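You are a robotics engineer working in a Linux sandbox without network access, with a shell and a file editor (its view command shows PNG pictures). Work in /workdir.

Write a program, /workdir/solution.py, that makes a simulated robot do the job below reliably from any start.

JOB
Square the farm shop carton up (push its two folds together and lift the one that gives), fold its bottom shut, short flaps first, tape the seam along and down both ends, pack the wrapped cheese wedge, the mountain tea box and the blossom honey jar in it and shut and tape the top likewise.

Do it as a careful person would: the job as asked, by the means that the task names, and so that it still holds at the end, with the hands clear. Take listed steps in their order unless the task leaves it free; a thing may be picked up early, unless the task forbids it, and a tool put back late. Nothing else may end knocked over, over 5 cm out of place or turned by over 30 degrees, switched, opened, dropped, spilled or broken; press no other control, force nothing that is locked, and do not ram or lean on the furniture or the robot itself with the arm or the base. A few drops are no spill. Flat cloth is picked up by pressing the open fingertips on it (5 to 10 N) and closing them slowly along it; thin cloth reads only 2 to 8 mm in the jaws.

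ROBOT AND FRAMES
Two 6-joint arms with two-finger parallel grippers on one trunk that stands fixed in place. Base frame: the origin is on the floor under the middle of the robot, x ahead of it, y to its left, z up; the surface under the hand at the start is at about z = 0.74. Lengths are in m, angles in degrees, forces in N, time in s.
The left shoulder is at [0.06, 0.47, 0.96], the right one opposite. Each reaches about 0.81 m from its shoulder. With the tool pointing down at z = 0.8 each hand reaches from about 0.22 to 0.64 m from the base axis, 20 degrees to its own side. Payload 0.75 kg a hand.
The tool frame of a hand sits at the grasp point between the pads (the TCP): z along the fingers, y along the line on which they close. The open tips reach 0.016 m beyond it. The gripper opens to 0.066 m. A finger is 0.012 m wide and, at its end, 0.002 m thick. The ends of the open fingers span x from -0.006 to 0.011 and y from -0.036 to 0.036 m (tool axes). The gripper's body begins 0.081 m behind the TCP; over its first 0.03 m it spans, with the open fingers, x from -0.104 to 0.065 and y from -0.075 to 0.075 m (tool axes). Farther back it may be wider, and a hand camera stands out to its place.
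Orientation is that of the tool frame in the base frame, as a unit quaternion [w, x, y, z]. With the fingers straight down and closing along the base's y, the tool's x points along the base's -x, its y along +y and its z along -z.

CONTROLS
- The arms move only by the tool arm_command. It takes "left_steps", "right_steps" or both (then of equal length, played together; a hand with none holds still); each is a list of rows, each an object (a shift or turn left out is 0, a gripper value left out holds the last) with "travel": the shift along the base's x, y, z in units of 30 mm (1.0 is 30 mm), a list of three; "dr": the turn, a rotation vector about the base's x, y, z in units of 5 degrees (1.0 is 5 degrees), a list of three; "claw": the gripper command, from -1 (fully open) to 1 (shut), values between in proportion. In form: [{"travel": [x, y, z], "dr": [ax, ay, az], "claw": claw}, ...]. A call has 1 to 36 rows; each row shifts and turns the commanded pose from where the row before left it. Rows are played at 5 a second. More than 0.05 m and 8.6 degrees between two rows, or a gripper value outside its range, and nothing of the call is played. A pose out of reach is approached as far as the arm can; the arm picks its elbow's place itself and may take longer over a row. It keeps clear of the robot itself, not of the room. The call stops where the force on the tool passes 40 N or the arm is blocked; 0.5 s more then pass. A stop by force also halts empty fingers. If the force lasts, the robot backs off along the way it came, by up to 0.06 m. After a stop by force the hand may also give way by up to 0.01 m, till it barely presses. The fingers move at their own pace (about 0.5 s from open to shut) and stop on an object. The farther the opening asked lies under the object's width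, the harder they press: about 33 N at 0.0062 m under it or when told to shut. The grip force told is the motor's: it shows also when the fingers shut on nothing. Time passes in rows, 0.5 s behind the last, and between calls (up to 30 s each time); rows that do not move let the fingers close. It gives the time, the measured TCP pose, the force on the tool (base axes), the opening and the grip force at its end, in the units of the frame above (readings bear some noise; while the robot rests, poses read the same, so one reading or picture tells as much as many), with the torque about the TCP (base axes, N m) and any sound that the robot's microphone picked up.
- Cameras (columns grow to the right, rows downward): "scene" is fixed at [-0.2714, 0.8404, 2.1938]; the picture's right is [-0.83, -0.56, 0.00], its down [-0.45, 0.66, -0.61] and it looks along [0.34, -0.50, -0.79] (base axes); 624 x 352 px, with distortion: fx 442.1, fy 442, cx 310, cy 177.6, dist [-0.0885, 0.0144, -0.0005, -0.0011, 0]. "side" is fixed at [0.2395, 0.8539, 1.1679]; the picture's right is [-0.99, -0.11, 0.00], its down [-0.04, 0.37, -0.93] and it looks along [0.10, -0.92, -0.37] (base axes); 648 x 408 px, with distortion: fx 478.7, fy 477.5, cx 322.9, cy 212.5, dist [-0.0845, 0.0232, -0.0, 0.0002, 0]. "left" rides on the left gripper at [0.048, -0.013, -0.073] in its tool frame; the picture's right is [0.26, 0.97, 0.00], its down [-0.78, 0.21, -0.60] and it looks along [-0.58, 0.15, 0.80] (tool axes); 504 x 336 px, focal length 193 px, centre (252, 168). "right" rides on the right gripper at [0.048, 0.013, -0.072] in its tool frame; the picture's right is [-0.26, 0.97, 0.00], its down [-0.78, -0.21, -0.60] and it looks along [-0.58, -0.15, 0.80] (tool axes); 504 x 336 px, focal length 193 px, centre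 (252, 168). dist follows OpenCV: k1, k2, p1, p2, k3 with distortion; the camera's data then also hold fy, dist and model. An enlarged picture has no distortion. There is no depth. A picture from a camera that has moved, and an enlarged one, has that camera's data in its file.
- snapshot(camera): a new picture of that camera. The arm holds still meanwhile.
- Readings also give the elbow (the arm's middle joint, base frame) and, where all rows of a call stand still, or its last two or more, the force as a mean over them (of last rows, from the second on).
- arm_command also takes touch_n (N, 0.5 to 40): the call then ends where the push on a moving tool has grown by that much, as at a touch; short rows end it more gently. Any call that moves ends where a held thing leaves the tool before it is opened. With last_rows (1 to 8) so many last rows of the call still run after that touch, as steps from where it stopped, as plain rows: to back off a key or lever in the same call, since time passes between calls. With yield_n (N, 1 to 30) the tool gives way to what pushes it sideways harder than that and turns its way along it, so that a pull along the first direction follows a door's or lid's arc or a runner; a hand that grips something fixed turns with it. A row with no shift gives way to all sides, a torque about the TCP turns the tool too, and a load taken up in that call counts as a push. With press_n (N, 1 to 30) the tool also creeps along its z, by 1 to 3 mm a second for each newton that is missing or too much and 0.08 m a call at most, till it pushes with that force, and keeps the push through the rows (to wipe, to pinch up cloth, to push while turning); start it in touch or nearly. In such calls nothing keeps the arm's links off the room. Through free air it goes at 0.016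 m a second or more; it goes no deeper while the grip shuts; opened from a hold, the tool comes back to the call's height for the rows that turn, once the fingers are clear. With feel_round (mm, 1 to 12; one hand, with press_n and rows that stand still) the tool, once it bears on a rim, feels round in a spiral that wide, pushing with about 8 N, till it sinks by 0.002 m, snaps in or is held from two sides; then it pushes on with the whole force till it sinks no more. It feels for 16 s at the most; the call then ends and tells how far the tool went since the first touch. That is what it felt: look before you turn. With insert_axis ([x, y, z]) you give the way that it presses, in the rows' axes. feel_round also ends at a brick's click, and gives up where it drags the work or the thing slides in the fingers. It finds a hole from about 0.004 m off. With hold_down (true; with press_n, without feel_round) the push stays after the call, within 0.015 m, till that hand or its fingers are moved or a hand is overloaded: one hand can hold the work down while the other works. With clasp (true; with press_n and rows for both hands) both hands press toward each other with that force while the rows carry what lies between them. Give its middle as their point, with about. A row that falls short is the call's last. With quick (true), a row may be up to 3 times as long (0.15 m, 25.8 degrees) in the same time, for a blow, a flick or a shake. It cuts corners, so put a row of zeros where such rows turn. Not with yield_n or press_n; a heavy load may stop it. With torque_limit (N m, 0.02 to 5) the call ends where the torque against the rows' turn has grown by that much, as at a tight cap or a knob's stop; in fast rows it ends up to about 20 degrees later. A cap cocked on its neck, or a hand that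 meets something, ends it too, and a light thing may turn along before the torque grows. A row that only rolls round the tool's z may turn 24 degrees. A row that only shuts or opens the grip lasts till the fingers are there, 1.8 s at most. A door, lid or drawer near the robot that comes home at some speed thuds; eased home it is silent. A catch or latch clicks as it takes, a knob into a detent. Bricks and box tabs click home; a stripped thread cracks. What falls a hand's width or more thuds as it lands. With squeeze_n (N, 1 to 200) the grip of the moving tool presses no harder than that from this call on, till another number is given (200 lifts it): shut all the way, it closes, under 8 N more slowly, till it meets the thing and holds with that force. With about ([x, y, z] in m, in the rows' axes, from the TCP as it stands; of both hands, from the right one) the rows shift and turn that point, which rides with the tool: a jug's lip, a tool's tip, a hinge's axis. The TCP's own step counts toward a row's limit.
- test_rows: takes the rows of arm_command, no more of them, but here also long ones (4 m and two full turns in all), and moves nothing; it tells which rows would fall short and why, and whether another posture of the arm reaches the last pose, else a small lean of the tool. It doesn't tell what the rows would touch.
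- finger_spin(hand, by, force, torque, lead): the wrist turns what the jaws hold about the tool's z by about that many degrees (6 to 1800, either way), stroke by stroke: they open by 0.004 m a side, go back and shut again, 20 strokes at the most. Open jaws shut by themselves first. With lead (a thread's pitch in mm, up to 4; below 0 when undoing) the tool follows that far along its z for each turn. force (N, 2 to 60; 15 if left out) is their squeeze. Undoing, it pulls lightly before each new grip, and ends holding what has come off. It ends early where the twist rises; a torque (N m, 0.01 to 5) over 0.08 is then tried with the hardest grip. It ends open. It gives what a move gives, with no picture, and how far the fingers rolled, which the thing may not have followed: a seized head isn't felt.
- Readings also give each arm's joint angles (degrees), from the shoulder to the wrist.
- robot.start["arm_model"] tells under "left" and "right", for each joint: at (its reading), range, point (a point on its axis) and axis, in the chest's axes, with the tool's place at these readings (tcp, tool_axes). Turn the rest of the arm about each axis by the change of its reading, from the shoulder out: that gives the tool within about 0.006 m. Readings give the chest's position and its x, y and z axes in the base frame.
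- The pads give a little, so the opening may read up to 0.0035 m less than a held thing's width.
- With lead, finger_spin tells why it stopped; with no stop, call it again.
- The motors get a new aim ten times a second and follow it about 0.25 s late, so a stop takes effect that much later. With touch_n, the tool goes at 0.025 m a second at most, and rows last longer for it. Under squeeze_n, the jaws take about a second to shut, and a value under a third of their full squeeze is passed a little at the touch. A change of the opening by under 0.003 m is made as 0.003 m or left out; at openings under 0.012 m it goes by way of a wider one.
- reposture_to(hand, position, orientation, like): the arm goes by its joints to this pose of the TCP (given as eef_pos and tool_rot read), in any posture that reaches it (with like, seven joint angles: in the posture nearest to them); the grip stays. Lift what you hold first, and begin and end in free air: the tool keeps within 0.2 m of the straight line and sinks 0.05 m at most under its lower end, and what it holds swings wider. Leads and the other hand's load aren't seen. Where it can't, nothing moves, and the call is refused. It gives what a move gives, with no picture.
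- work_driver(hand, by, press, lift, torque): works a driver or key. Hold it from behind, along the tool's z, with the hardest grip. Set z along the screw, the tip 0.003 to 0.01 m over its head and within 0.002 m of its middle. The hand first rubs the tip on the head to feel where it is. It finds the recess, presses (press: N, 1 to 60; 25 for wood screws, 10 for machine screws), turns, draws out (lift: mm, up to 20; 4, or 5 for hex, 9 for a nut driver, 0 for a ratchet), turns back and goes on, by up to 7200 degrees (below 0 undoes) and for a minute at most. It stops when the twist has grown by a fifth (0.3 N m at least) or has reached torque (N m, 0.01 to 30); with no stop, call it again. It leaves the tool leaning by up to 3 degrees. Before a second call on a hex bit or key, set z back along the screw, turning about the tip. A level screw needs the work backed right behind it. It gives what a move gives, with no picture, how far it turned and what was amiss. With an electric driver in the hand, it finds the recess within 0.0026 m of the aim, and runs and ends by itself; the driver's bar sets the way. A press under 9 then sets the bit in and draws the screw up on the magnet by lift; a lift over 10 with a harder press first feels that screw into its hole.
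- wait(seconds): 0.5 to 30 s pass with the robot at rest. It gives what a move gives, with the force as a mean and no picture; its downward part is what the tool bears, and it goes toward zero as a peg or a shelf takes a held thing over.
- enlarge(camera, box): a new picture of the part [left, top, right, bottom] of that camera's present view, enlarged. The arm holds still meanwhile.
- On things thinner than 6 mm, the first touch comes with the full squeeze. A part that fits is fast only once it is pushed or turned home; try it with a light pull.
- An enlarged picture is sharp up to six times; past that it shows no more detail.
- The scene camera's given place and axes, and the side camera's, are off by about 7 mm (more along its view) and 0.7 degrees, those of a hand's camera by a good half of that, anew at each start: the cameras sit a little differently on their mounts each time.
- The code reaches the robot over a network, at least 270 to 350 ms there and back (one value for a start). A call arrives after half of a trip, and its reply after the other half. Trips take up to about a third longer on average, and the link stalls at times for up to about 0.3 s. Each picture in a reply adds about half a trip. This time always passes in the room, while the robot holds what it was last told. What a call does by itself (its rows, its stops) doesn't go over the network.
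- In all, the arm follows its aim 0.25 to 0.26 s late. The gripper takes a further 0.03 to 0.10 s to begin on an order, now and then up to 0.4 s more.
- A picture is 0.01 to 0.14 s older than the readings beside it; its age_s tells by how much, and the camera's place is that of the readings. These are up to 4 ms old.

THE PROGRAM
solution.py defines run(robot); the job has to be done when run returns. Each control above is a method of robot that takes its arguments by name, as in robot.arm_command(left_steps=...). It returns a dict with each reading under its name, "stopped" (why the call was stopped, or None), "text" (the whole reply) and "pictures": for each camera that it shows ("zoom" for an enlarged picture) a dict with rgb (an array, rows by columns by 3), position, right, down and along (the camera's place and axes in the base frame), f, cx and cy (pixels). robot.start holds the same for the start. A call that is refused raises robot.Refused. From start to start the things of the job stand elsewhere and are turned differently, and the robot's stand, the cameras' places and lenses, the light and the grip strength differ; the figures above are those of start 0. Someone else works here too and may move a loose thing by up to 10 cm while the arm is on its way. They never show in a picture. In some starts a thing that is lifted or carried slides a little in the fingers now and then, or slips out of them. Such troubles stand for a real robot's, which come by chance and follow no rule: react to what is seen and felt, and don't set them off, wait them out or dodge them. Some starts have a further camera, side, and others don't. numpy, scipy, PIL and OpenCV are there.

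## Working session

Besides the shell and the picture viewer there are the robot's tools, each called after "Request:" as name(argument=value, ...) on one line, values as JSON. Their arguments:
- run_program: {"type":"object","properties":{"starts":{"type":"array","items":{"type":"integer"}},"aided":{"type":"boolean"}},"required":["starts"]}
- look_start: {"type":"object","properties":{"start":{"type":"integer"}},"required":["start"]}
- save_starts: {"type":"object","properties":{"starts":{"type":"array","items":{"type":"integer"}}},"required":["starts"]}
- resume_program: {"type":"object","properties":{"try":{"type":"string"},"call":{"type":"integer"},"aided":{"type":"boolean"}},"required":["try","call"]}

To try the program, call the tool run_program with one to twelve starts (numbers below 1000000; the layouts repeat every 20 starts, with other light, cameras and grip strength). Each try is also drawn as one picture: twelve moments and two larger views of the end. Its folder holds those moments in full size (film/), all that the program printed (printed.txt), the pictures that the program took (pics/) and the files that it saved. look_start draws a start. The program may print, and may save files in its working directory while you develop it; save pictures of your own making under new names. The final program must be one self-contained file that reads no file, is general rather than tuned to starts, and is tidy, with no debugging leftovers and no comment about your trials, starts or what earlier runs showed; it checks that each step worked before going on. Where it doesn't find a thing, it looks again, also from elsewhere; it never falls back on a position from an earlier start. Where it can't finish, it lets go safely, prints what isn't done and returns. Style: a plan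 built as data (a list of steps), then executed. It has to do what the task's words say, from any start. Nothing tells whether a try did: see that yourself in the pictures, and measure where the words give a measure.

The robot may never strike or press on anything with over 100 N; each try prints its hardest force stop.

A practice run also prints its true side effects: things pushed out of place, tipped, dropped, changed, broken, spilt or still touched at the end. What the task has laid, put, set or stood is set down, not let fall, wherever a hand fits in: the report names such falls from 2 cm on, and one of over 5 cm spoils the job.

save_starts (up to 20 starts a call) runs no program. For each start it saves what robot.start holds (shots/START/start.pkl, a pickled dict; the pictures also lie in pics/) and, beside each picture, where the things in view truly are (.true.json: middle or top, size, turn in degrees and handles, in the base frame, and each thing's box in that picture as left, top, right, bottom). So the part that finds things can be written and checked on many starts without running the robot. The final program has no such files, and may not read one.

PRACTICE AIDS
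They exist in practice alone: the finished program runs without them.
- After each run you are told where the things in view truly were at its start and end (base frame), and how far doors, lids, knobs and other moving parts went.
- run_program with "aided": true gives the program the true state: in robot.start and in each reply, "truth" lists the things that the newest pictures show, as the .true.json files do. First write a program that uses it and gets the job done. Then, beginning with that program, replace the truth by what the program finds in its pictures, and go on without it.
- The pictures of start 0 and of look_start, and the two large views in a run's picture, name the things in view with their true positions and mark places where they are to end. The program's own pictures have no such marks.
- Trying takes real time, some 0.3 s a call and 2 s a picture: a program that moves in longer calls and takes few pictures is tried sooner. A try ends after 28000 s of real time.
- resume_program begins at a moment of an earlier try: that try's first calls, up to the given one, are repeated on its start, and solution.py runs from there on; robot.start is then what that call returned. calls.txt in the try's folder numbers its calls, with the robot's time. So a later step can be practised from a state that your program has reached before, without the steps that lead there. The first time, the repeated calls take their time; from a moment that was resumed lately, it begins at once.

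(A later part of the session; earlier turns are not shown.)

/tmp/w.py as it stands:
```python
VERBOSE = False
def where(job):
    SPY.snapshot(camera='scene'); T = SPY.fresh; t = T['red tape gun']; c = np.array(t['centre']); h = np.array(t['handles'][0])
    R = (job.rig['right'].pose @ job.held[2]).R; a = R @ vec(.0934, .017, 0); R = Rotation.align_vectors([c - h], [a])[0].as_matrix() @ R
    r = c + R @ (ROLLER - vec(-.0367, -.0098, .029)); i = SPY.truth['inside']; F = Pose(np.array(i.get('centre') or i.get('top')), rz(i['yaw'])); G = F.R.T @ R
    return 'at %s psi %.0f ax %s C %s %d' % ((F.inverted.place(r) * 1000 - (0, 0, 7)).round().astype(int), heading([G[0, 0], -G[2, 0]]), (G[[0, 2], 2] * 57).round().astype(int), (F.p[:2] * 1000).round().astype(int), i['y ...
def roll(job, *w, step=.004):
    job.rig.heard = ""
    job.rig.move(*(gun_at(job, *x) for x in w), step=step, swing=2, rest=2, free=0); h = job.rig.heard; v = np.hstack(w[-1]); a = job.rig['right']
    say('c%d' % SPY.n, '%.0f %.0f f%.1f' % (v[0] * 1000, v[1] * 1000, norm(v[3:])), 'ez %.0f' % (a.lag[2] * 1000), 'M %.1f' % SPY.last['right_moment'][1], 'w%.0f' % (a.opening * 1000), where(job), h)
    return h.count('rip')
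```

```bash
cd /workdir; cat src/d4_flaps.py src/d5_tape.py
```

```text
# ---------------------------------------------------------------------------------------------
# Steps: the flaps, and packing
# ---------------------------------------------------------------------------------------------

# The fingertips' way over a short flap: inward from its wall, up from its hinge, and their lean.
# The flaps spring back by over a third, so they are pushed far down into the carton.
BOTTOM_TUCK = [(-0.04, 0.08, 30), (-0.012, 0.06, 30), (0.012, 0.058, 30), (0.03, 0.052, 30), (0.05, 0.025, 25),
               (0.052, 0.003, 20), (0.043, -0.024, 15), (0.03, -0.038, 8), (0.02, -0.04, 0), (0.014, -0.04, -6)]
TOP_TUCK = [(-0.025, 0.11, 30), (-0.018, 0.06, 28), (0.01, 0.058, 25), (0.03, 0.052, 22), (0.05, 0.025, 18),
            (0.052, 0.003, 14), (0.046, -0.018, 10), (0.04, -0.03, 8), (0.032, -0.036, 6), (0.028, -0.039, 6)]

# A long flap's angle, and for each hand the distance from the hinge, the lean across the seam,
# the place along the seam and the lean along it.
CLOSING = vec((-60, 0.06, 35, 0, 0, 0.06, 45, 0, 0),
              (25, 0.064, 35, 0, 0, 0.064, 35, 0, 0),
              (60, 0.058, 35, 0, 0, 0.055, 38, 0, 0),
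              (75, 0.056, 33, -0.02, 10, 0.05, 40, 0.02, 0),
              (90, 0.055, 25, -0.045, 20, 0.05, 40, 0.045, 0))
STRADDLE = 0.04                 # the left hand's opening, with a fingertip on either long flap


def fold_short_flaps(job, way, ends, hand):
    """Folds both short flaps at once, so that their pushes cancel, and lets the creases set."""
    def hands(inward, up, lean):
        return {side: job.carton @ tips_at((end * (END - inward), 0, SHORT_HINGE + up), hand(end, lean), opening=0)
                for side, end in ends.items()}

    rig = job.rig
    rig.travel(hands(*way[0]), above=job.carton.p[2] + LONG_HINGE + FLAP + 0.015)
    rig.move(hands(*way[1]), rest=2)
    rig.move(*(hands(*stop) for stop in way[2:]), step=0.006, rest=2, free=0)
    rig.wait(15)
    depth = max(rig[side].pose.place(TIP)[2] for side in SIDES) - job.carton.p[2] - SHORT_HINGE
    rig.move(*(hands(*stop) for stop in way[-2:4:-1]), hands(0.045, 0.04, way[4][2]), hands(0.02, 0.1, 28),
             step=0.012, free=0)
    if depth > -0.012:
        raise Failed("the short flaps would not go down")


def fold_bottom_short_flaps(job):
    fold_short_flaps(job, BOTTOM_TUCK, {"left": 1, "right": -1}, lambda end, lean: leaning(90 + 90 * end, lean, -90))
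    measure_carton(job, (0, 95, 0, 95))


def fold_top_short_flaps(job):
    fold_short_flaps(job, TOP_TUCK, {"left": -1, "right": 1}, lambda end, lean: leaning(90 * end, lean, 90 - 90 * end))
    measure_carton(job, (job.flaps[0], 80, job.flaps[2], 80))


def by_long_flap(side, angle, radius, face=1):
    """Where fingertips touch a long flap's outer face, or its inner one, in the carton's frame."""
    return vec(0, SIDES[side] * (FLANK - BOARD / 2 - radius * sin(angle) + face * 0.005 * cos(angle)),
               LONG_HINGE + radius * cos(angle) + face * 0.003 * sin(angle))


def closing(job, side, angle, aside=0.0):
    """The pose in which a hand has pushed its long flap to an angle, at least so far along the seam."""
    columns = CLOSING.T[1:5] if side == "left" else CLOSING.T[5:]
    radius, lean, along, slant = (np.interp(angle, CLOSING[:, 0], column) for column in columns)
    point = by_long_flap(side, angle, radius) - X * SIDES[side] * max(abs(along), aside)
    if side == "left":
        return job.carton @ tips_at(point, rx(-lean) @ leaning(0, slant, 180 + max(50 - angle, 0) * 0.3),
                                    TIP - Y * STRADDLE / 2, opening=STRADDLE)
    return job.carton @ tips_at(point, leaning(90, lean, 90), opening=0)


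def take_over_flaps(job):
    """The left hand sets a fingertip on each long flap, which frees the right hand."""
    def straddle(lean, along, slant, press):
        return job.carton @ tips_at((along, STRADDLE / 2, LONG_HINGE), rx(-lean) @ leaning(0, slant, 180),
                                    TIP - Y * STRADDLE / 2, push=Z * -press)

    rig, right = job.rig, closing(job, "right", 90, 0.06)
    rig.move({"left": straddle(12, -0.06, 25, 2), "right": right}, {"left": straddle(0, -0.07, 30, 8)},
             step=0.006, swing=4, rest=2, free=0)
    rig.move({"right": right + Z * 0.02}, {"right": right.back(0.09) + Z * 0.03}, step=0.02)
    if rig["left"].lag[2] > 0.014:
        raise Failed("the long flaps would not shut")
    measure_carton(job, (90, 90, 90, 90), ["right"])


def fold_bottom_long_flaps(job):
    rig = job.rig
    start = {side: closing(job, side, min(job.flaps[1 + s], 0) - 14) for side, s in SIDES.items()}
    rig.travel({side: pose.back(0.05) for side, pose in start.items()}, above=ALOFT)
    rig.move(start, step=0.015, rest=2)
    rig.move(*({side: closing(job, side, angle) for side in SIDES} for angle in (10, 25, 45, 60, 75, 90)),
             step=0.006, swing=4, rest=1, free=0)
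    take_over_flaps(job)


def fold_top_long_flaps(job):
    """The goods keep the top's short flaps from taking a full set, so the left hand holds them
    down till the right long flap covers them; then it folds its own."""
    def holder(height, lean):
        return job.carton @ tips_at((0, 0.035, LONG_HINGE + height), leaning(-90, lean, 90), opening=WIDE)

    def sweep(side, first, last, aside=0.0):
        angles = np.linspace(first, last, int(abs(last - first) / 15) + 2)
        rig.move(*({side: closing(job, side, angle, aside)} for angle in angles), step=0.006, swing=4, rest=1, free=0)

    rig = job.rig
    start = {side: job.flaps[1 + s] - 17 for side, s in SIDES.items()}
    rig.travel({"left": holder(0.09, 12), "right": closing(job, "right", start["right"]).back(0.06)}, above=0.93)
    rig.move({"left": holder(0.03, 8), "right": closing(job, "right", start["right"])}, step=0.015, rest=2)
    rig.move({"left": holder(-0.033, 8)}, step=0.006, rest=1, free=0)
    sweep("right", start["right"], 56)
    rig.move({"left": holder(0.02, 10)}, {"left": holder(0.1, 20) + job.carton.R @ Y * 0.03}, step=0.012, free=0)
    rig.travel({"left": closing(job, "left", start["left"], 0.04).back(0.06)}, above=0.93)
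    sweep("right", 56, 90)
    rig.move({"left": closing(job, "left", start["left"], 0.04)}, step=0.015, rest=2)
    sweep("left", start["left"], 90, 0.04)
    take_over_flaps(job)


def spread_long_flaps(job):
    """Bends the top's long flaps outward, to let a hand into the carton."""
    def hands(angle, radius):
        return {side: job.carton @ tips_at(by_long_flap(side, angle, radius, -1), leaning(-90 * s, 15, 90 * s),
                                           opening=WIDE) for side, s in SIDES.items()}

    rig = job.rig
    for _ in range(2):
        inside = max(job.flaps[0], job.flaps[2], 0)
        rig.travel(hands(inside + 5, 0.11), above=0.94)
        rig.move(hands(inside + 10, 0.1), hands(inside + 15, 0.06), rest=2)
        rig.move(*(hands(angle, 0.055) for angle in (-10, -30, -50, -65, -75)), step=0.006, rest=4, free=0)
        rig.move(*(hands(angle, 0.055) for angle in (-50, -30, -5)), hands(-5, 0.12), step=0.012, free=0)
        measure_carton(job, (-33, 0, -33, 0))
        if max(job.flaps[0], job.flaps[2]) < -15:
            return
    raise Failed("the top's long flaps would not stay spread")


def pack(job, thing, along, roll):
    """Sets one of the goods down across the carton. Near its ends the hand rolls to clear the flaps."""
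    rig = job.rig
    if thing not in job.places:
        find(job, thing)
    for _ in range(5):
        grip = packing_grip(job, thing, job.places[thing])
        if grip is None:
            raise Failed(f"the {thing.name} is out of the left hand's reach")
        if lift_good(job, "left", thing, grip, 0.95):
            break
    else:
        raise Failed(f"the {thing.name} could not be picked up")
    rig.move({"left": raised("left", rig["left"].aim, 0.96)})
    floor = vec(along, -0.003, BOARD * 2 - LONG_HINGE)
    across = rz(-90 - heading(-grip.R[:, 0]))
    lowered = Pose(floor + Z * thing.room[1] * abs(sin(roll)), ry(-roll) @ across)

    def hand(height):
        way = vec(-along * np.clip(height * 2.7, 0, 0.42), 0, height)
        return job.carton @ (lowered + way) @ in_hand.inverted

    in_hand = job.held.pose
    rig.travel({"left": hand(0.18)}, above=0.95)
    measure_held(job)
    in_hand = job.held.pose
    if norm(turn_of(in_hand.R @ grip.R)) > 15:
        raise Failed(f"the {thing.name} has turned in the fingers")
    rig.move({"left": hand(0.08)}, {"left": hand(0.02)}, step=0.012, rest=1)
    rig.move({"left": hand(0)}, step=0.005, rest=2, free=0)
    let_go(job)
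    rig.move({"left": hand(0.015).back(0.02)}, {"left": hand(0.08)}, {"left": hand(0.18)}, step=0.015, free=0)
    views = [rig.look("left"), *measure_carton(job)]
    if max(overlap([view], thing.posed(job.carton @ Pose(floor, across))) for view in views) < -0.4:
        raise Failed(f"the {thing.name} is not in the carton")


# ---------------------------------------------------------------------------------------------
# Steps: the tape gun
# ---------------------------------------------------------------------------------------------

DROOP = 44                      # the gun's head sinks by this much, till its tail bears on the hand
FLEX = 7                        # degrees by which it gives in the fingers, per N m
NOSE = 0.196                    # from the grip to where the head rests on the table
HEAD_WEIGHT = 3                 # as if it hung at the roller
WALL = END + ROLLER_RADIUS      # where the roller touches an end wall
FLAP_TOP = LONG_HINGE + BOARD / 2
FACINGS = (-90, 0, 90)          # of the near wall, the top and the far wall; on these the gun has:
LEAN = (24, 22, 5)              # a lean onto the roller's right end
TOE_IN = (0, 5, 3)              # a turn that steers the roller to the left
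LANE = (0.002, 0.009, 0.003)    # an aim to the left of the seam
WALL_RIPS, SEAM_RIPS = 3, 12    # so often the roll is heard along an end wall, and along the seam
# The tries at a stretch of tape: a shift across the seam, and a factor for the force.
TRIALS = ((0, 1), (0.015, 1.1), (-0.015, 1.1), (0, 1.3), (0.03, 1.1), (0.008, 1.3), (-0.008, 1.3), (-0.03, 1.1),
          (0.045, 1.1))
SWUNG_OUT = Pose(vec(0.37, -0.45, 1.1), rz(199) @ DOWN)     # between these the gun is swung round
SWUNG_IN = Pose(SWUNG_OUT.p, rz(90) @ DOWN)


def take_gun(job):
    """Lifts the gun's handle in a light grip while its head stays down, and then grips it hard."""
    rig, arm = job.rig, job.rig["right"]
    rig.travel({"right": PARK["right"]}, above=ALOFT)
    find(job, GUN)
    for _ in range(5):
        fitting = (grip for grip in grips(GUN, (0, -10)) if can_hold(job, "right", GUN, job.places[GUN], grip))
        job.gun_grip = next(fitting, None)
        if job.gun_grip is None:
            raise Failed("the tape gun is out of the right hand's reach")
        if pick_up(job, "right", GUN, job.gun_grip, 10, 0.9):
            break
    else:
        raise Failed("the tape gun could not be picked up")
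    if job.gun_home is None:
        job.gun_home = job.held.taken_from
    arm.load = (0.15, np.zeros(3))
    rig.move(*({"right": pose} for pose in gun_lift(job, job.held.taken_from)[1:]), step=0.012, rest=2, free=0)
    rig.grip("right", 0)
    arm.load = (0.25, vec(0.04, 0, 0.05))
    rig.travel({"right": SWUNG_OUT}, above=0.97, free=0)
    job.held.pose = Pose(X * 0.01, ry(-DROOP)) @ grips(GUN, [0])[0].inverted


def gun_lift(job, place):
    """The hand's way up from the gun lying at a place, leaving the gun's head where it is."""
    pose = table_frame(place) @ job.gun_grip.but(opening=None)
    return [pose + NOSE * (pose.R[:, 0] * (1 - cos(angle)) + Z * sin(angle)) for angle in np.linspace(0, DROOP + 8, 5)]


def return_gun(job):
    rig = job.rig
    rest, *lower, top = gun_lift(job, job.gun_home)
    for pose in (SWUNG_IN, SWUNG_OUT)[norm(turn_of(rig["right"].aim.R @ rest.R.T)) < 60:]:
        rig.travel({"right": pose}, free=0)
    rig.travel({"right": top}, above=0.97, free=0)
    rig.move(*({"right": pose} for pose in lower[::-1]), step=0.015, free=0)
    rig["right"].load, rig["right"].contact = (0.0, TIP), TIP
    rig.move({"right": rest + Z * 0.0015}, step=0.008, rest=2, free=0)
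    let_go(job)
    rig.move({"right": hover(rest)}, rest=1)


def check_gun(job):
    """Looks whether the gun lies where it was, and sets it right if it does not."""
    for _ in range(3):
        find(job, GUN)
        off = job.places[GUN] - job.gun_home
        if norm(off[:2]) < 0.03 and abs(wrap(off[2])) < 15:
            job.gun_home = None
            return
        take_gun(job)
        return_gun(job)
    raise Failed("the tape gun is not back in its place")


def gun_at(job, along, height, pitch, force=(0, 0, 0)):
    """The right hand's waypoint for the roller's middle at a place along the seam and a height over
    the flaps, the handle raised by pitch and the roller pressing with a force. Lean and toe-in keep
    the gun's tail against the hand; the lean is less where the wrist would straighten."""
    facing = np.sign(along) * np.interp(height, (0, ROLLER_RADIUS), (90, 0))
    most, toe_in, lane = (np.interp(facing, FACINGS, values) for values in (LEAN, TOE_IN, LANE))
    ahead, _, normal = ry(facing).T
    middle, push = vec(along, lane, FLAP_TOP + height) + job.nudge, job.carton.R @ force
    hands = []
    for lean in np.arange(4, most + 1):
        roller = job.carton @ Pose(middle + normal * ROLLER_HALF * sin(lean),
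                                   turn(-toe_in * normal) @ turn(lean * ahead) @ ry(pitch) @ rx(90))
        hand = roller @ (job.held.pose.inverted + -ROLLER)
        flex = turn(FLEX * np.cross(roller.p - hand.p, push + Z * HEAD_WEIGHT))
        hand = Pose(hand.p, flex @ hand.R, push=push)
        joints = true_joints("right", hand, job.rig["right"].errors)
        if hands and joints is not None and joints[4] - job.rig["right"].errors[4] < 14:
            break
        hands.append(hand)
    return {"right": hands[-1]}


def roll(job, *stations, step=0.004):
    """Moves the gun, and returns what the tape was heard to do: "rip" as it comes off the roll,
    "snap" as it parts."""
    job.rig.heard = ""
    job.rig.move(*(gun_at(job, *station) for station in stations), step=step, swing=2, rest=2, free=0)
    sounds = re.findall("rip|snap", job.rig.heard)
    for sound in sounds:
        job.rips = job.rips + 1 if sound == "rip" else 0
    return sounds


def gun_lag(job):
    return job.rig["right"].lag @ job.carton.R


def pressing(station, share):
    return *station[:3], station[3] * share


def lift_roller(job, station):
    along, height, pitch, force = station
    roll(job, (along - 0.012 * np.sign(force[0]), height - 0.012 * np.sign(force[2]), pitch), step=0.008)


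def set_roller(job, station, onward=None):
    """Presses the roller on, and returns the sounds. Just past an edge, it feels its way onward or
    back till it neither slips off that edge nor tears the tape by leaving a gap."""
    gap = False
    for _ in range(10):
        lift_roller(job, station)
        sounds = roll(job, pressing(station, 0), station)
        if onward is None:
            return sounds
        slipped = gun_lag(job) @ station[3] > 0.013 * norm(station[3])
        gap = not slipped and ("snap" in sounds or gap and not sounds)
        if not slipped and not gap:
            return sounds
        lift_roller(job, station)
        job.nudge += 0.005 * onward * (1 if slipped else -1)
    raise Failed("the roller would not stay on the carton")


def trials(job):
    """Shifts the roller's aim for one try after another, and yields the factors for its force."""
    aside = job.nudge[1]
    for shift, share in TRIALS:
        job.nudge[1] = aside + shift
        yield share
    raise Failed("the tape would not stick")


def tape_wall(job, stations, onward=None):
    """Rolls up or down an end wall till enough tape has come off the roll in one piece, and returns
    the station where it has. If it only began too late, it begins again from farther back."""
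    for share in trials(job):
        for _ in range(2):
            sounds, heard = set_roller(job, pressing(stations[0], share), onward), 0
            for at, station in enumerate(stations[1:], 1):
                news = roll(job, pressing(station, share))
                sounds, heard = sounds + news, at if news else heard
                if sounds[-WALL_RIPS:] == ["rip"] * WALL_RIPS:
                    return station
                if at - heard > 4 or station[1] + job.nudge[2] + gun_lag(job)[2] > -0.012 and onward is None:
                    break
            lift_roller(job, station)
            if not heard or at - heard > 3:
                break
            job.nudge[2] += 0.005 * np.sign(stations[0][1] - stations[1][1])


def tape_seam(job, stations, onward=None):
    """Rolls along the seam to the last station or the seam's end, and returns where the tape was
    last heard. Where it falls silent or tears, the roller goes back there for another try."""
    heard = 0
    for share in trials(job):
        first = max(heard - 1, 0)
        set_roller(job, pressing(stations[first], share), None if first else onward)
        level, patience = -np.inf, 0.048
        for at, station in list(enumerate(stations))[first + 1:]:
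            along, sounds = station[0], roll(job, pressing(station, share))
            if "snap" in sounds:
                break
            if sounds:
                heard, patience = at, 0.034
            level = max(level, gun_lag(job)[2]) if along < -0.085 else -np.inf
            silence, dropped = stations[heard][0] - along, gun_lag(job)[2] < level - 0.0035
            at_end = sounds and along < (-0.098 if job.rips >= WALL_RIPS + SEAM_RIPS else -0.106)
            if (at_end or dropped or station is stations[-1]) and silence < 0.03:
                return stations[heard][0]
            if dropped or silence > patience:
                break
        lift_roller(job, station)


def cut_tape(job, last):
    """Tips the gun over its roller till the blade meets the wall and the tape is heard to snap."""
    roll(job, pressing(last, 0.3))
    job.nudge[2] = 0
    for height, pitch in itertools.product((-0.048, -0.038), (45, 51, 57, 63)):
        if roll(job, (-WALL, height, pitch, X * (3 if pitch < 50 else 4)))[-1:] == ["snap"]:
            return
    raise Failed("the tape was not cut")


def tape_far_end(job):
    """The handle stands steeply here, to clear the left hand."""
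    rig, job.nudge = job.rig, np.zeros(3)
    rig.travel({"right": SWUNG_IN}, free=0)
    rig.travel(gun_at(job, WALL + 0.02, 0.03, 70), free=0)
    measure_held(job)
    rig["right"].contact = job.held.pose.place(ROLLER)
    rig.move(gun_at(job, WALL + 0.015, -0.047, 76), step=0.012, rest=2)
    tape_wall(job, [(WALL, height, 76, X * -8) for height in np.arange(-0.047, 0.015, 0.007)])
    job.nudge[2] = 0
    roll(job, (WALL, -0.005, 76), (WALL, 2 * ROLLER_RADIUS, 74))
    seam = [(along, ROLLER_RADIUS, 72, Z * -10) for along in np.arange(0.091, 0.02, -0.007)]
    job.taped_to = tape_seam(job, seam, -X) + job.nudge[0]
    job.nudge[0] = 0


def tape_near_end(job):
    """The left hand makes way while the roller holds the flaps, and then steadies the far end."""
    rig = job.rig
    pitches = (15, 15) if job.carton.p[2] > UPRIGHT else (24, 39)       # to clear the platform

    def seam(first, last, spacing):
        return [(along, ROLLER_RADIUS, np.interp(along, (-0.11, 0.04), (35, 46)), Z * -10)
                for along in np.arange(first, last, -spacing)]

    left = rig["left"].aim.but(push=np.zeros(3))
    rig.move({"left": left.back(0.025)}, {"left": left + job.carton.R @ vec(-0.01, 0.15, 0.05)}, step=0.015, free=0)
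    roll(job, *((0.025, 0.03, pitch) for pitch in range(72, 45, -5)), step=0.008)
    job.taped_to = tape_seam(job, seam(job.taped_to + 0.012, -0.07, 0.007))
    hold = job.carton @ tips_at((0.08, 0.012, FLAP_TOP), leaning(-70, 35, -160), opening=0.03)
    rig.travel({"left": hold + job.carton.R @ vec(0, 0.12, 0.07)}, free=0)
    rig.move({"left": hold + Z * 0.05}, {"left": hold + Z * 0.01}, rest=2)
    rig.move({"left": hold.but(push=Z * -14)}, step=0.003, rest=2, free=0)
    last = tape_seam(job, seam(job.taped_to, -0.16, 0.004))
    lift_roller(job, seam(last, -1, 1)[0])
    roll(job, (-WALL - 0.02, 2 * ROLLER_RADIUS, 35), step=0.008)
    rig.move({"left": hold.but(push=job.carton.R @ vec(-3, 0, -14))}, rest=1, free=0)
    job.nudge[0] = -0.004
    wall = [(-WALL, height, np.interp(height, (-0.06, -0.02), pitches[::-1]), X * 7)
            for height in np.arange(-0.02, -0.07, -0.007)]
    cut_tape(job, tape_wall(job, wall, -Z))
    rig.move(gun_at(job, -WALL - 0.025, -0.03, 50), gun_at(job, -WALL - 0.025, 0.06, 50), step=0.01, free=0)
    rig.move({"left": hold + Z * 0.06}, step=0.015, free=0)
    rig.travel({"left": PARK["left"]}, above=ALOFT)


def bare_spots(job, side, spots, normal):
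    """How many of some spots on a face of the carton are seen to have no tape on them, looking
    just like the card on either side."""
    rig, middle = job.rig, job.carton.place(spots.mean(0))
    clear = job.carton.p[2] + FLAP_TOP + 0.04

    def facing(pose):
        sight = pose.place(rig[side].camera.p) - middle
        return sight @ job.carton.R @ normal / norm(sight)

    poses = viewpoints(rig[side], middle, (0.22, 0.28), clear, (25, 35, 45), 0.1, 0.61)
    best = max(map(facing, poses), default=0)
    if best < 0.2:
        return 0
    rig.travel({side: nearest(side, [pose for pose in poses if facing(pose) > best - 0.08])}, above=clear)
    view = rig.look(side)
    rig.travel({side: PARK[side]}, above=clear)
    pixels = view.project(job.carton.place(spots + vec(0.011, -0.011, 0.045, -0.045)[:, None, None] * Y))
    tones = np.array([sample(view.saturation, pixels), np.log(sample(view.value, pixels) + 1)])
    in_sight = sample(view.past_fingers.astype(float), pixels).min(0) > 0.9
    return int((in_sight & (np.linalg.norm(tones[:, :2] - tones[:, 2:], axis=0).min(0) < 0.07)).sum())


def check_tape(job):
    measure_carton(job, (90, 90, 90, 90))
    job.rig.travel(PARK, above=ALOFT)
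    down = FLAP_TOP - vec(0.015, 0.032, 0.05)
    faces = [("seam", "left", block(np.linspace(-0.1, 0.1, 12), [0], [FLAP_TOP]), Z),
             ("near end", "left", block([-END], [0], down), -X),
             ("far end", "right", block([END], [0], down), X)]
    for name, side, spots, normal in faces:
        if bare_spots(job, side, spots, normal):
            raise Failed(f"the tape has a gap at the {name}")
```

```bash
cd /workdir; cat src/e_plan.py src/z_dev.py build.py x/w.py; cat st.sh tp.sh lg.sh
```

```text
# ---------------------------------------------------------------------------------------------
# The plan
# ---------------------------------------------------------------------------------------------

@dataclass
class Step:
    name: str
    action: callable
    back: int = 0               # after a failure, the work is taken up so many steps earlier


def shutting(end, fold_long_flaps):
    return [Step(f"fold the {end}'s long flaps", fold_long_flaps),
            Step("take the tape gun", take_gun, back=1),
            Step(f"tape the {end}'s far end", tape_far_end, back=2),
            Step(f"tape the {end}'s seam and near end", tape_near_end, back=3),
            Step("put the tape gun back", return_gun, back=-1),
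            Step("check the tape gun's place", check_gun),
            Step(f"check the {end}'s tape", check_tape, back=6)]


PLAN = [
    Step("find the flat carton and calibrate the arms", calibrate_arms),
    Step("set the goods aside", make_room),
    Step("slide the flat carton between the arms", centre_carton),
    Step("square the carton up", square_carton),
    Step("stand it bottom up", stand_bottom_up),
    Step("fold the bottom's short flaps", fold_bottom_short_flaps),
    Step("turn the seam toward the robot", turn_to_work_place),
    *shutting("bottom", fold_bottom_long_flaps),
    Step("turn the carton upright", turn_upright),
    Step("spread the top's long flaps", spread_long_flaps),
    Step("pack the cheese wedge", partial(pack, thing=CHEESE, along=0.062, roll=20)),
    Step("pack the tea box", partial(pack, thing=TEA, along=-0.062, roll=-20)),
    Step("pack the honey jar", partial(pack, thing=JAR, along=0, roll=0)),
    Step("fold the top's short flaps", fold_top_short_flaps),
    *shutting("top", fold_top_long_flaps)]
TRIES = 3                       # of any one step


def make_safe(job):
    """Lifts the hands clear, and puts back what one of them still holds."""
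    rig, held = job.rig, job.held
    if held and rig[held.side].opening < held.thing.grip_width / 2:
        let_go(job)
    rig.move({side: raised(side, arm.aim.but(opening=None, push=np.zeros(3)) + Z * 0.1, 0.95)
              for side, arm in rig.arms.items()}, step=0.012, free=0)
    if job.held:
        rig.travel({side: PARK[side] for side in SIDES if side != held.side}, above=ALOFT)
        if held.thing is GUN:
            return_gun(job)
        else:
            set_down(job, held.taken_from, 0.95)
    rig.travel(PARK, above=ALOFT)


def run(robot):
    job, number, failures = Job(robot), 0, [0] * len(PLAN)
    while number < len(PLAN):
        step = PLAN[number]
        try:
            step.action(job)
            number += 1
            continue
        except Failed as failure:
            print(f"Could not {step.name}: {failure}.")
        failures[number] += 1
        for _ in range(TRIES):
            try:
                make_safe(job)
                break
            except Failed as failure:
                print(f"Could not clear the hands: {failure}.")
        if job.held or failures[number] == TRIES:
            print("Not done: " + "; ".join(step.name for step in PLAN[number:]) + ".")
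            return
        number -= step.back
    print("The carton is packed and taped.")
# ======== development hook ========
import pickle, time, traceback
np.set_printoptions(precision=3, suppress=True, linewidth=200)
LOG = open('log.txt', 'w')
def say(*a, **k): print(*a, file=LOG, flush=True, **k)
class Spy:
    def __init__(s, rb, n):
        s.rb = rb; s.n = n; s.start = rb.start; s.Refused = rb.Refused; s.truth = {}; s.fresh = {}; s.last = rb.start; s.note(rb.start)
    def note(s, r):
        s.fresh = {t['name'].replace('farm shop carton ', ''): t for t in r.get('truth') or []}; s.truth.update(s.fresh)
    def __getattr__(s, k):
        def f(**kw):
            r = getattr(s.rb, k)(**kw); s.n += 1; s.last = r
            if k in ('snapshot', 'enlarge'): s.note(r)
            t = {a: b for a, b in r.items() if not a.startswith(('left_', 'right_', 'chest', 'pictures', 'text', 'truth', 'clock', 'stopped')) and 'joints allow' not in a}
            if 'heard' in r.get('text', '') and 'heard' not in t: t['heard*'] = r['text'].partition('heard')[2][:60]
            if r.get('stopped') or (t and k not in ('snapshot', 'enlarge')): say('   c%d TEXT' % s.n, r.get('stopped'), str(t)[:260])
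            return r
        return f
SPY = None; VIEWS = []; TAG = ['']; VERBOSE = globals().get('VERBOSE', True)
_move = Rig.move
def _logged_move(self, *ways, **k):
    try: return _move(self, *ways, **k)
    finally:
        if VERBOSE:
            for side in {s for w in ways for s in w}:
                a = self[side]; say(' c%d' % SPY.n, side[0], a.pose.p, 'e', (a.lag * 1000).round(1), turn_of(a.pose.R @ a.aim.R.T).round(1), 'F', np.round(SPY.last.get(side + '_wrist_force', 0)).astype(int), *(('M', np.round(SPY.last.get(side + '_moment', 0), 1)) if a.load[0] > .2 else ()), 'w', a.opening, 'q', a.joints.round().astype(int))
Rig.move = _logged_move
_look = Rig.look
def _logged_look(self, side):
    v = _look(self, side); pic = SPY.last['pictures'][side]; a = self[side]
    rec = dict(n=SPY.n, tag=TAG[0], side=side, pic={k: x for k, x in pic.items() if k != 'rgb'}, png=cv2.imencode('.png', pic['rgb'])[1].tobytes(), truth=SPY.fresh, camera=(a.camera.p, a.camera.R), errors=a.errors.copy(), joints=a.joints, opening=a.opening)
    with open('views.pkl', 'ab') as f: pickle.dump(rec, f)
    return v
Rig.look = _logged_look
import copy
THINGS = {t.name: t for t in (CHEESE, TEA, JAR, GUN, FLAT_CARTON)}
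def freeze(o):
    if isinstance(o, Thing): return ('@T', o.name)
    if isinstance(o, Pose): return ('@P', o.p.tolist(), o.R.tolist(), o.opening, np.asarray(o.push).tolist())
    if isinstance(o, np.ndarray): return ('@A', o.tolist())
    if isinstance(o, np.generic): return o.item()
    if isinstance(o, (Job, Rig, Arm, Held)): return ('@O', type(o).__name__, freeze({k: v for k, v in o.__dict__.items() if k != 'robot'}))
    if isinstance(o, dict): return {freeze(k): freeze(v) for k, v in o.items()}
    if isinstance(o, (list, tuple)): return type(o)(freeze(v) for v in o)
    return o
def thaw(o):
    if isinstance(o, tuple) and o and isinstance(o[0], str) and o[0][:1] == '@':
        if o[0] == '@T': return THINGS[o[1]]
        if o[0] == '@P': return Pose(np.array(o[1]), np.array(o[2]), o[3], np.array(o[4]))
        if o[0] == '@A': return np.array(o[1])
        x = object.__new__(globals()[o[1]]); x.__dict__.update(thaw(o[2])); return x
    if isinstance(o, dict): return {thaw(k): thaw(v) for k, v in o.items()}
    if isinstance(o, (list, tuple)): return type(o)(thaw(v) for v in o)
    return o
def true_carton(T, raw=False):
    if not any(k.endswith('wall') and 'now' in t for k, t in T.items()): return None
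    th = [180 - t['now'] if k == 'back wall' else t['now'] for k, t in T.items() if k.endswith('wall') and 'now' in t][0]
    e = vec(-cos(th), sin(th), 0); m = vec(sin(th), cos(th), 0)
    W = {'front': -.075 * e - .0015 * Y, 'back': .075 * e + .0015 * Y, 'left': .11 * X + .0015 * m, 'right': -.11 * X - .0015 * m}; P = []; Q = []
    for k, t in T.items():
        w = k.split()
        if w[0] not in W: continue
        if w[1] == 'wall': P.append(W[w[0]]); Q.append(t['centre'])
        else: P.append(W[w[0]] + Z * (.051 if w[0] in ('front', 'back') else .047) * (1 if w[1] == 'top' else -1)); Q.append(t['pivot'])
    if len(P) < 3: return None
    P = np.array(P); Q = np.array(Q); R = Rotation.align_vectors(Q - Q.mean(0), P - P.mean(0))[0].as_matrix(); c = Q.mean(0) - R @ P.mean(0)
    if raw: return c, R
    return '%s hd %.1f Zz %.2f th %.0f ' % (c, wrap(heading(R[:, 0]), 180), R[2, 2], th) + ' '.join('%s=%.0f' % (''.join(w[0] for w in n.split()), t['now']) for n, t in sorted(T.items()) if n.endswith('flap') and abs(t['now']) > 1.5)
def _wrap(name, after):
    f = globals()[name]
    def g(*a, **k):
        r = f(*a, **k); after(r, *a, **k); return r
    globals()[name] = g
def _watched(r, *a, **k):
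    T = {}
    for v in r: T.update(v.truth)
    say('   TRUE c%d' % SPY.n, true_carton(T))
def _searched(r, views, thing, *a):
    t = [v for k, v in views[0].truth.items() if k.endswith(thing.name)]
    say('   search c%d' % SPY.n, thing.name, r, 'true', t and (t[0]['centre'], t[0]['yaw'], t[0].get('tilt')))
def _held(r, job):
    h = job.held; g = h.pose; a = job.rig[h.side]; fit = max(FITS[-3:], key=lambda f: f.matched.sum()); t = [v for k, v in SPY.fresh.items() if k.endswith(h.thing.name)]; G = a.pose @ g
    mid = vec(-.0367, -.0098, .029) if h.thing is GUN else Z * h.thing.room[2] / 2
    say('   HELD c%d' % SPY.n, h.thing.name, (fit.values * (1, 1000, 1000, 1000)).round(), 'sup %.2f' % fit.support, 'err mm', t and ((G.place(mid) - t[0]['centre']) * 1000).round())
FITS = []
_wrap('watch', _watched); _wrap('search', _searched); _wrap('measure_held', _held)
_wrap('overlap', lambda r, *a: say('   overlap %.2f' % r) if __import__('sys')._getframe(3).f_code.co_name == 'pack' else 0)
_wrap('bare_spots', lambda r, job, side, spots, n: say('   bare', n, r))
_wrap('fit_outline', lambda r, *a, **k: FITS.append(r))
_wrap('fit_carton', lambda r, *a: say('   carton', r, 'support', [round(float(f.support), 2) for f in FITS if f.values is r]))
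_wrap('calibrate', lambda r, rig, *a: say('   cal', r.values[:3], 'support %.2f' % r.support, (r.matched / (r.in_sight + 10)).round(1), '\n    ', rig['left'].errors[:6].round(1), rig['right'].errors[:6].round(1)))
_wrap('roll', lambda r, job, *w, **k: say('   roll', [np.round(np.hstack(x), 3).tolist() for x in w[-1:]], job.rig.heard))
_look2 = Rig.look
def _look3(self, side):
    v = _look2(self, side); v.truth = SPY.fresh; return v
Rig.look = _look3
class Stop(BaseException): pass
_run = run; _Job = Job; _print = print
def run(robot):
    global SPY
    first, last = 0, globals().get('LAST', 99); hist = {}
    if 'RESUME' in globals():
        first, n, state = RESUME; SPY = Spy(robot, n); job = thaw(state); job.rig.robot = SPY; job.__dict__.setdefault('rips', 0)
    else: SPY = Spy(robot, 0); job = Job(SPY)
    skip = [first]
    def logged(k, step, action):
        def f(job):
            if k < skip[0]: return
            skip[0] = 0
            if k not in hist: hist[k] = (SPY.n, freeze(job)); pickle.dump(hist, open('state.pkl', 'wb'))
            if k > last: raise Stop
            say('== %d %s (call %d)' % (k, step.name, SPY.n)); TAG[0] = k
            try: action(job)
            except Failed as e:
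                say('   FAILED c%d' % SPY.n, e, [f.name + ':%d' % f.lineno for f in traceback.extract_tb(e.__traceback__)][1:4])
                if globals().get('HALT'): raise Stop
                raise
        return f
    for k, step in enumerate(PLAN): step.action = logged(k, step, step.action)
    try:
        _Job.__init__ = lambda self, r: self.__dict__.update(job.__dict__)
        _run(SPY)
    except Stop: pass
    except Exception as e: say(traceback.format_exc()); print('CRASH', repr(e))
    print('calls', SPY.n)
CAMS = {}
def zoom(point, half, tag, cam='scene'):
    if cam not in CAMS: CAMS[cam] = SPY.snapshot(camera=cam)['pictures'][cam]
    p = CAMS[cam]; d = np.asarray(point) - p['position']; z = d @ p['along']; u = p['cx'] + p['f'] * (d @ p['right']) / z; v = p['cy'] + p['f'] * (d @ p['down']) / z; r = p['f'] * half / z
    h, w = p['rgb'].shape[:2]
    im = SPY.enlarge(camera=cam, box=[int(max(u - r * 1.3, 0)), int(max(v - r, 0)), int(min(u + r * 1.3, w)), int(min(v + r, h))])['pictures']['zoom']['rgb']
    cv2.imwrite('z%03d_%s.png' % (SPY.n, tag), im[:, :, ::-1])
"""python3 build.py [final] [extra files...] [@RUN:STEP]"""
import sys,glob,pickle
args=sys.argv[1:]
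src=''.join(open(f).read() for f in sorted(glob.glob('src/[a-e]*_*.py'))).rstrip()+'\n'
if 'final' not in args:
    for a in args:
        if a[0]=='@':
            r,k=a[1:].split(':'); d=glob.glob(f'runs/{r}*')[0]; h=pickle.load(open(d+'/state.pkl','rb')); k=int(k)
            src+='RESUME=%r\n'%((k,)+h[k],); print('resume',d.split('/')[1],'call',h[k][0])
        elif '=' in a: src+=a+'\n'
    src+=open('src/z_dev.py').read()
    for a in args:
        if a.endswith('.py'): src+='\n'+open(a).read()
open('solution.py','w').write(src)
def where(job):
    SPY.snapshot(camera='scene'); T = SPY.fresh; t = T['red tape gun']; c = np.array(t['centre']); h = np.array(t['handles'][0])
    R0 = (job.rig['right'].pose @ job.held.pose).R; a = R0 @ vec(.0934, .017, 0); R = Rotation.align_vectors([c - h], [a])[0].as_matrix() @ R0
    u = (c - h) / norm(c - h); R = min((turn(u * k) @ R for k in range(-25, 26)), key=lambda Q: abs(np.degrees(np.arccos(Q[2, 2])) - t['tilt']) + .1 * norm(turn_of(Q @ R.T)))
    r = c + R @ (ROLLER - vec(-.0367, -.0098, .029)); k = true_carton(T, True)
    if k is None: return '?'
    F = Pose(k[0], rz(wrap(heading(k[1][:, 0]), 180))); G = F.R.T @ R; I = lambda v: ' '.join('%.0f' % x for x in v)
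    return '@%s p%.0f ax %s in %s C %s' % (I(F.inverted.place(r) * 1000 - (0, 0, 52.5)), heading([G[0, 0], -G[2, 0]]), I(G[[0, 2], 2] * 57), I(turn_of(R0.T @ R)), I([*((F.p - job.carton.p) @ F.R * 1000)[:2], wrap(heading(F.R[:, 0]) - heading(job.carton.R[:, 0]))]))
NROLL = [0]
def roll(job, *w, step=.004):
    global VERBOSE
    job.rig.heard = ""; VERBOSE = False
    job.rig.move(*(gun_at(job, *x) for x in w), step=step, swing=2, rest=2, free=0); VERBOSE = True; h = re.findall('rip|snap', job.rig.heard); v = np.hstack(w[-1]); a = job.rig['right']
    for x in h: job.rips = job.rips + 1 if x == 'rip' else 0
    NROLL[0] = 0 if h or len(w) > 1 else NROLL[0] + 1
    if len(v) > 3 or h:
        short = NROLL[0] % 3 and not (globals().get('WHERE', 1) == 2 and v[0] < -.115)
        if short: say('.', end='')
        else: say('c%d' % SPY.n, '%.0f %.0f %.0f f%.0f' % ((v[0] + job.nudge[0]) * 1000, job.nudge[1] * 1000, (v[1] + job.nudge[2]) * 1000, norm(v[3:])), 'e', *(gun_lag(job) * 1000).round().astype(int), 'M%.1f' % SPY.last['right_moment'][1], where(job) if globals().get('WHERE', 1) else '', ''.join(x[0].upper() for x in h))
    return h
#!/bin/bash
for d in runs/$1_*; do echo "$(basename $d): $(grep '^==' $d/log.txt | tail -1)"; grep -h "FAILED\|Error\|TEXT [^N]\|thud" $d/log.txt | cut -c1-${W:-190}; done
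#!/bin/bash
# tp.sh RUN_start FROM TO : log without move lines
W=${W:-130} ./lg.sh $1 ${2:-7} ${3:-30} "TEXT None\|search\|^ c[0-9]* [lr] " 
#!/bin/bash
# lg.sh RUN_start STEP_FROM [STEP_TO] [grep -v pattern]
f=$(ls -d runs/$1)/log.txt; awk -v a=$2 -v b=${3:-$2} '/^== /{k=$2} k>=a&&k<=b' $f | grep -v "${4:-^zzzz}" | grep -v '^  File\|^    [a-z]\|^Trace\|^ *[~^]' | sed 's/  */ /g; s/\[ /[/g; s/ \]/]/g; s/\b0\././g;' | cut -c1-${W:-200}
```

```bash
cd /workdir; python3 build.py x/w.py HALT=1
```

```text
(no output)
```

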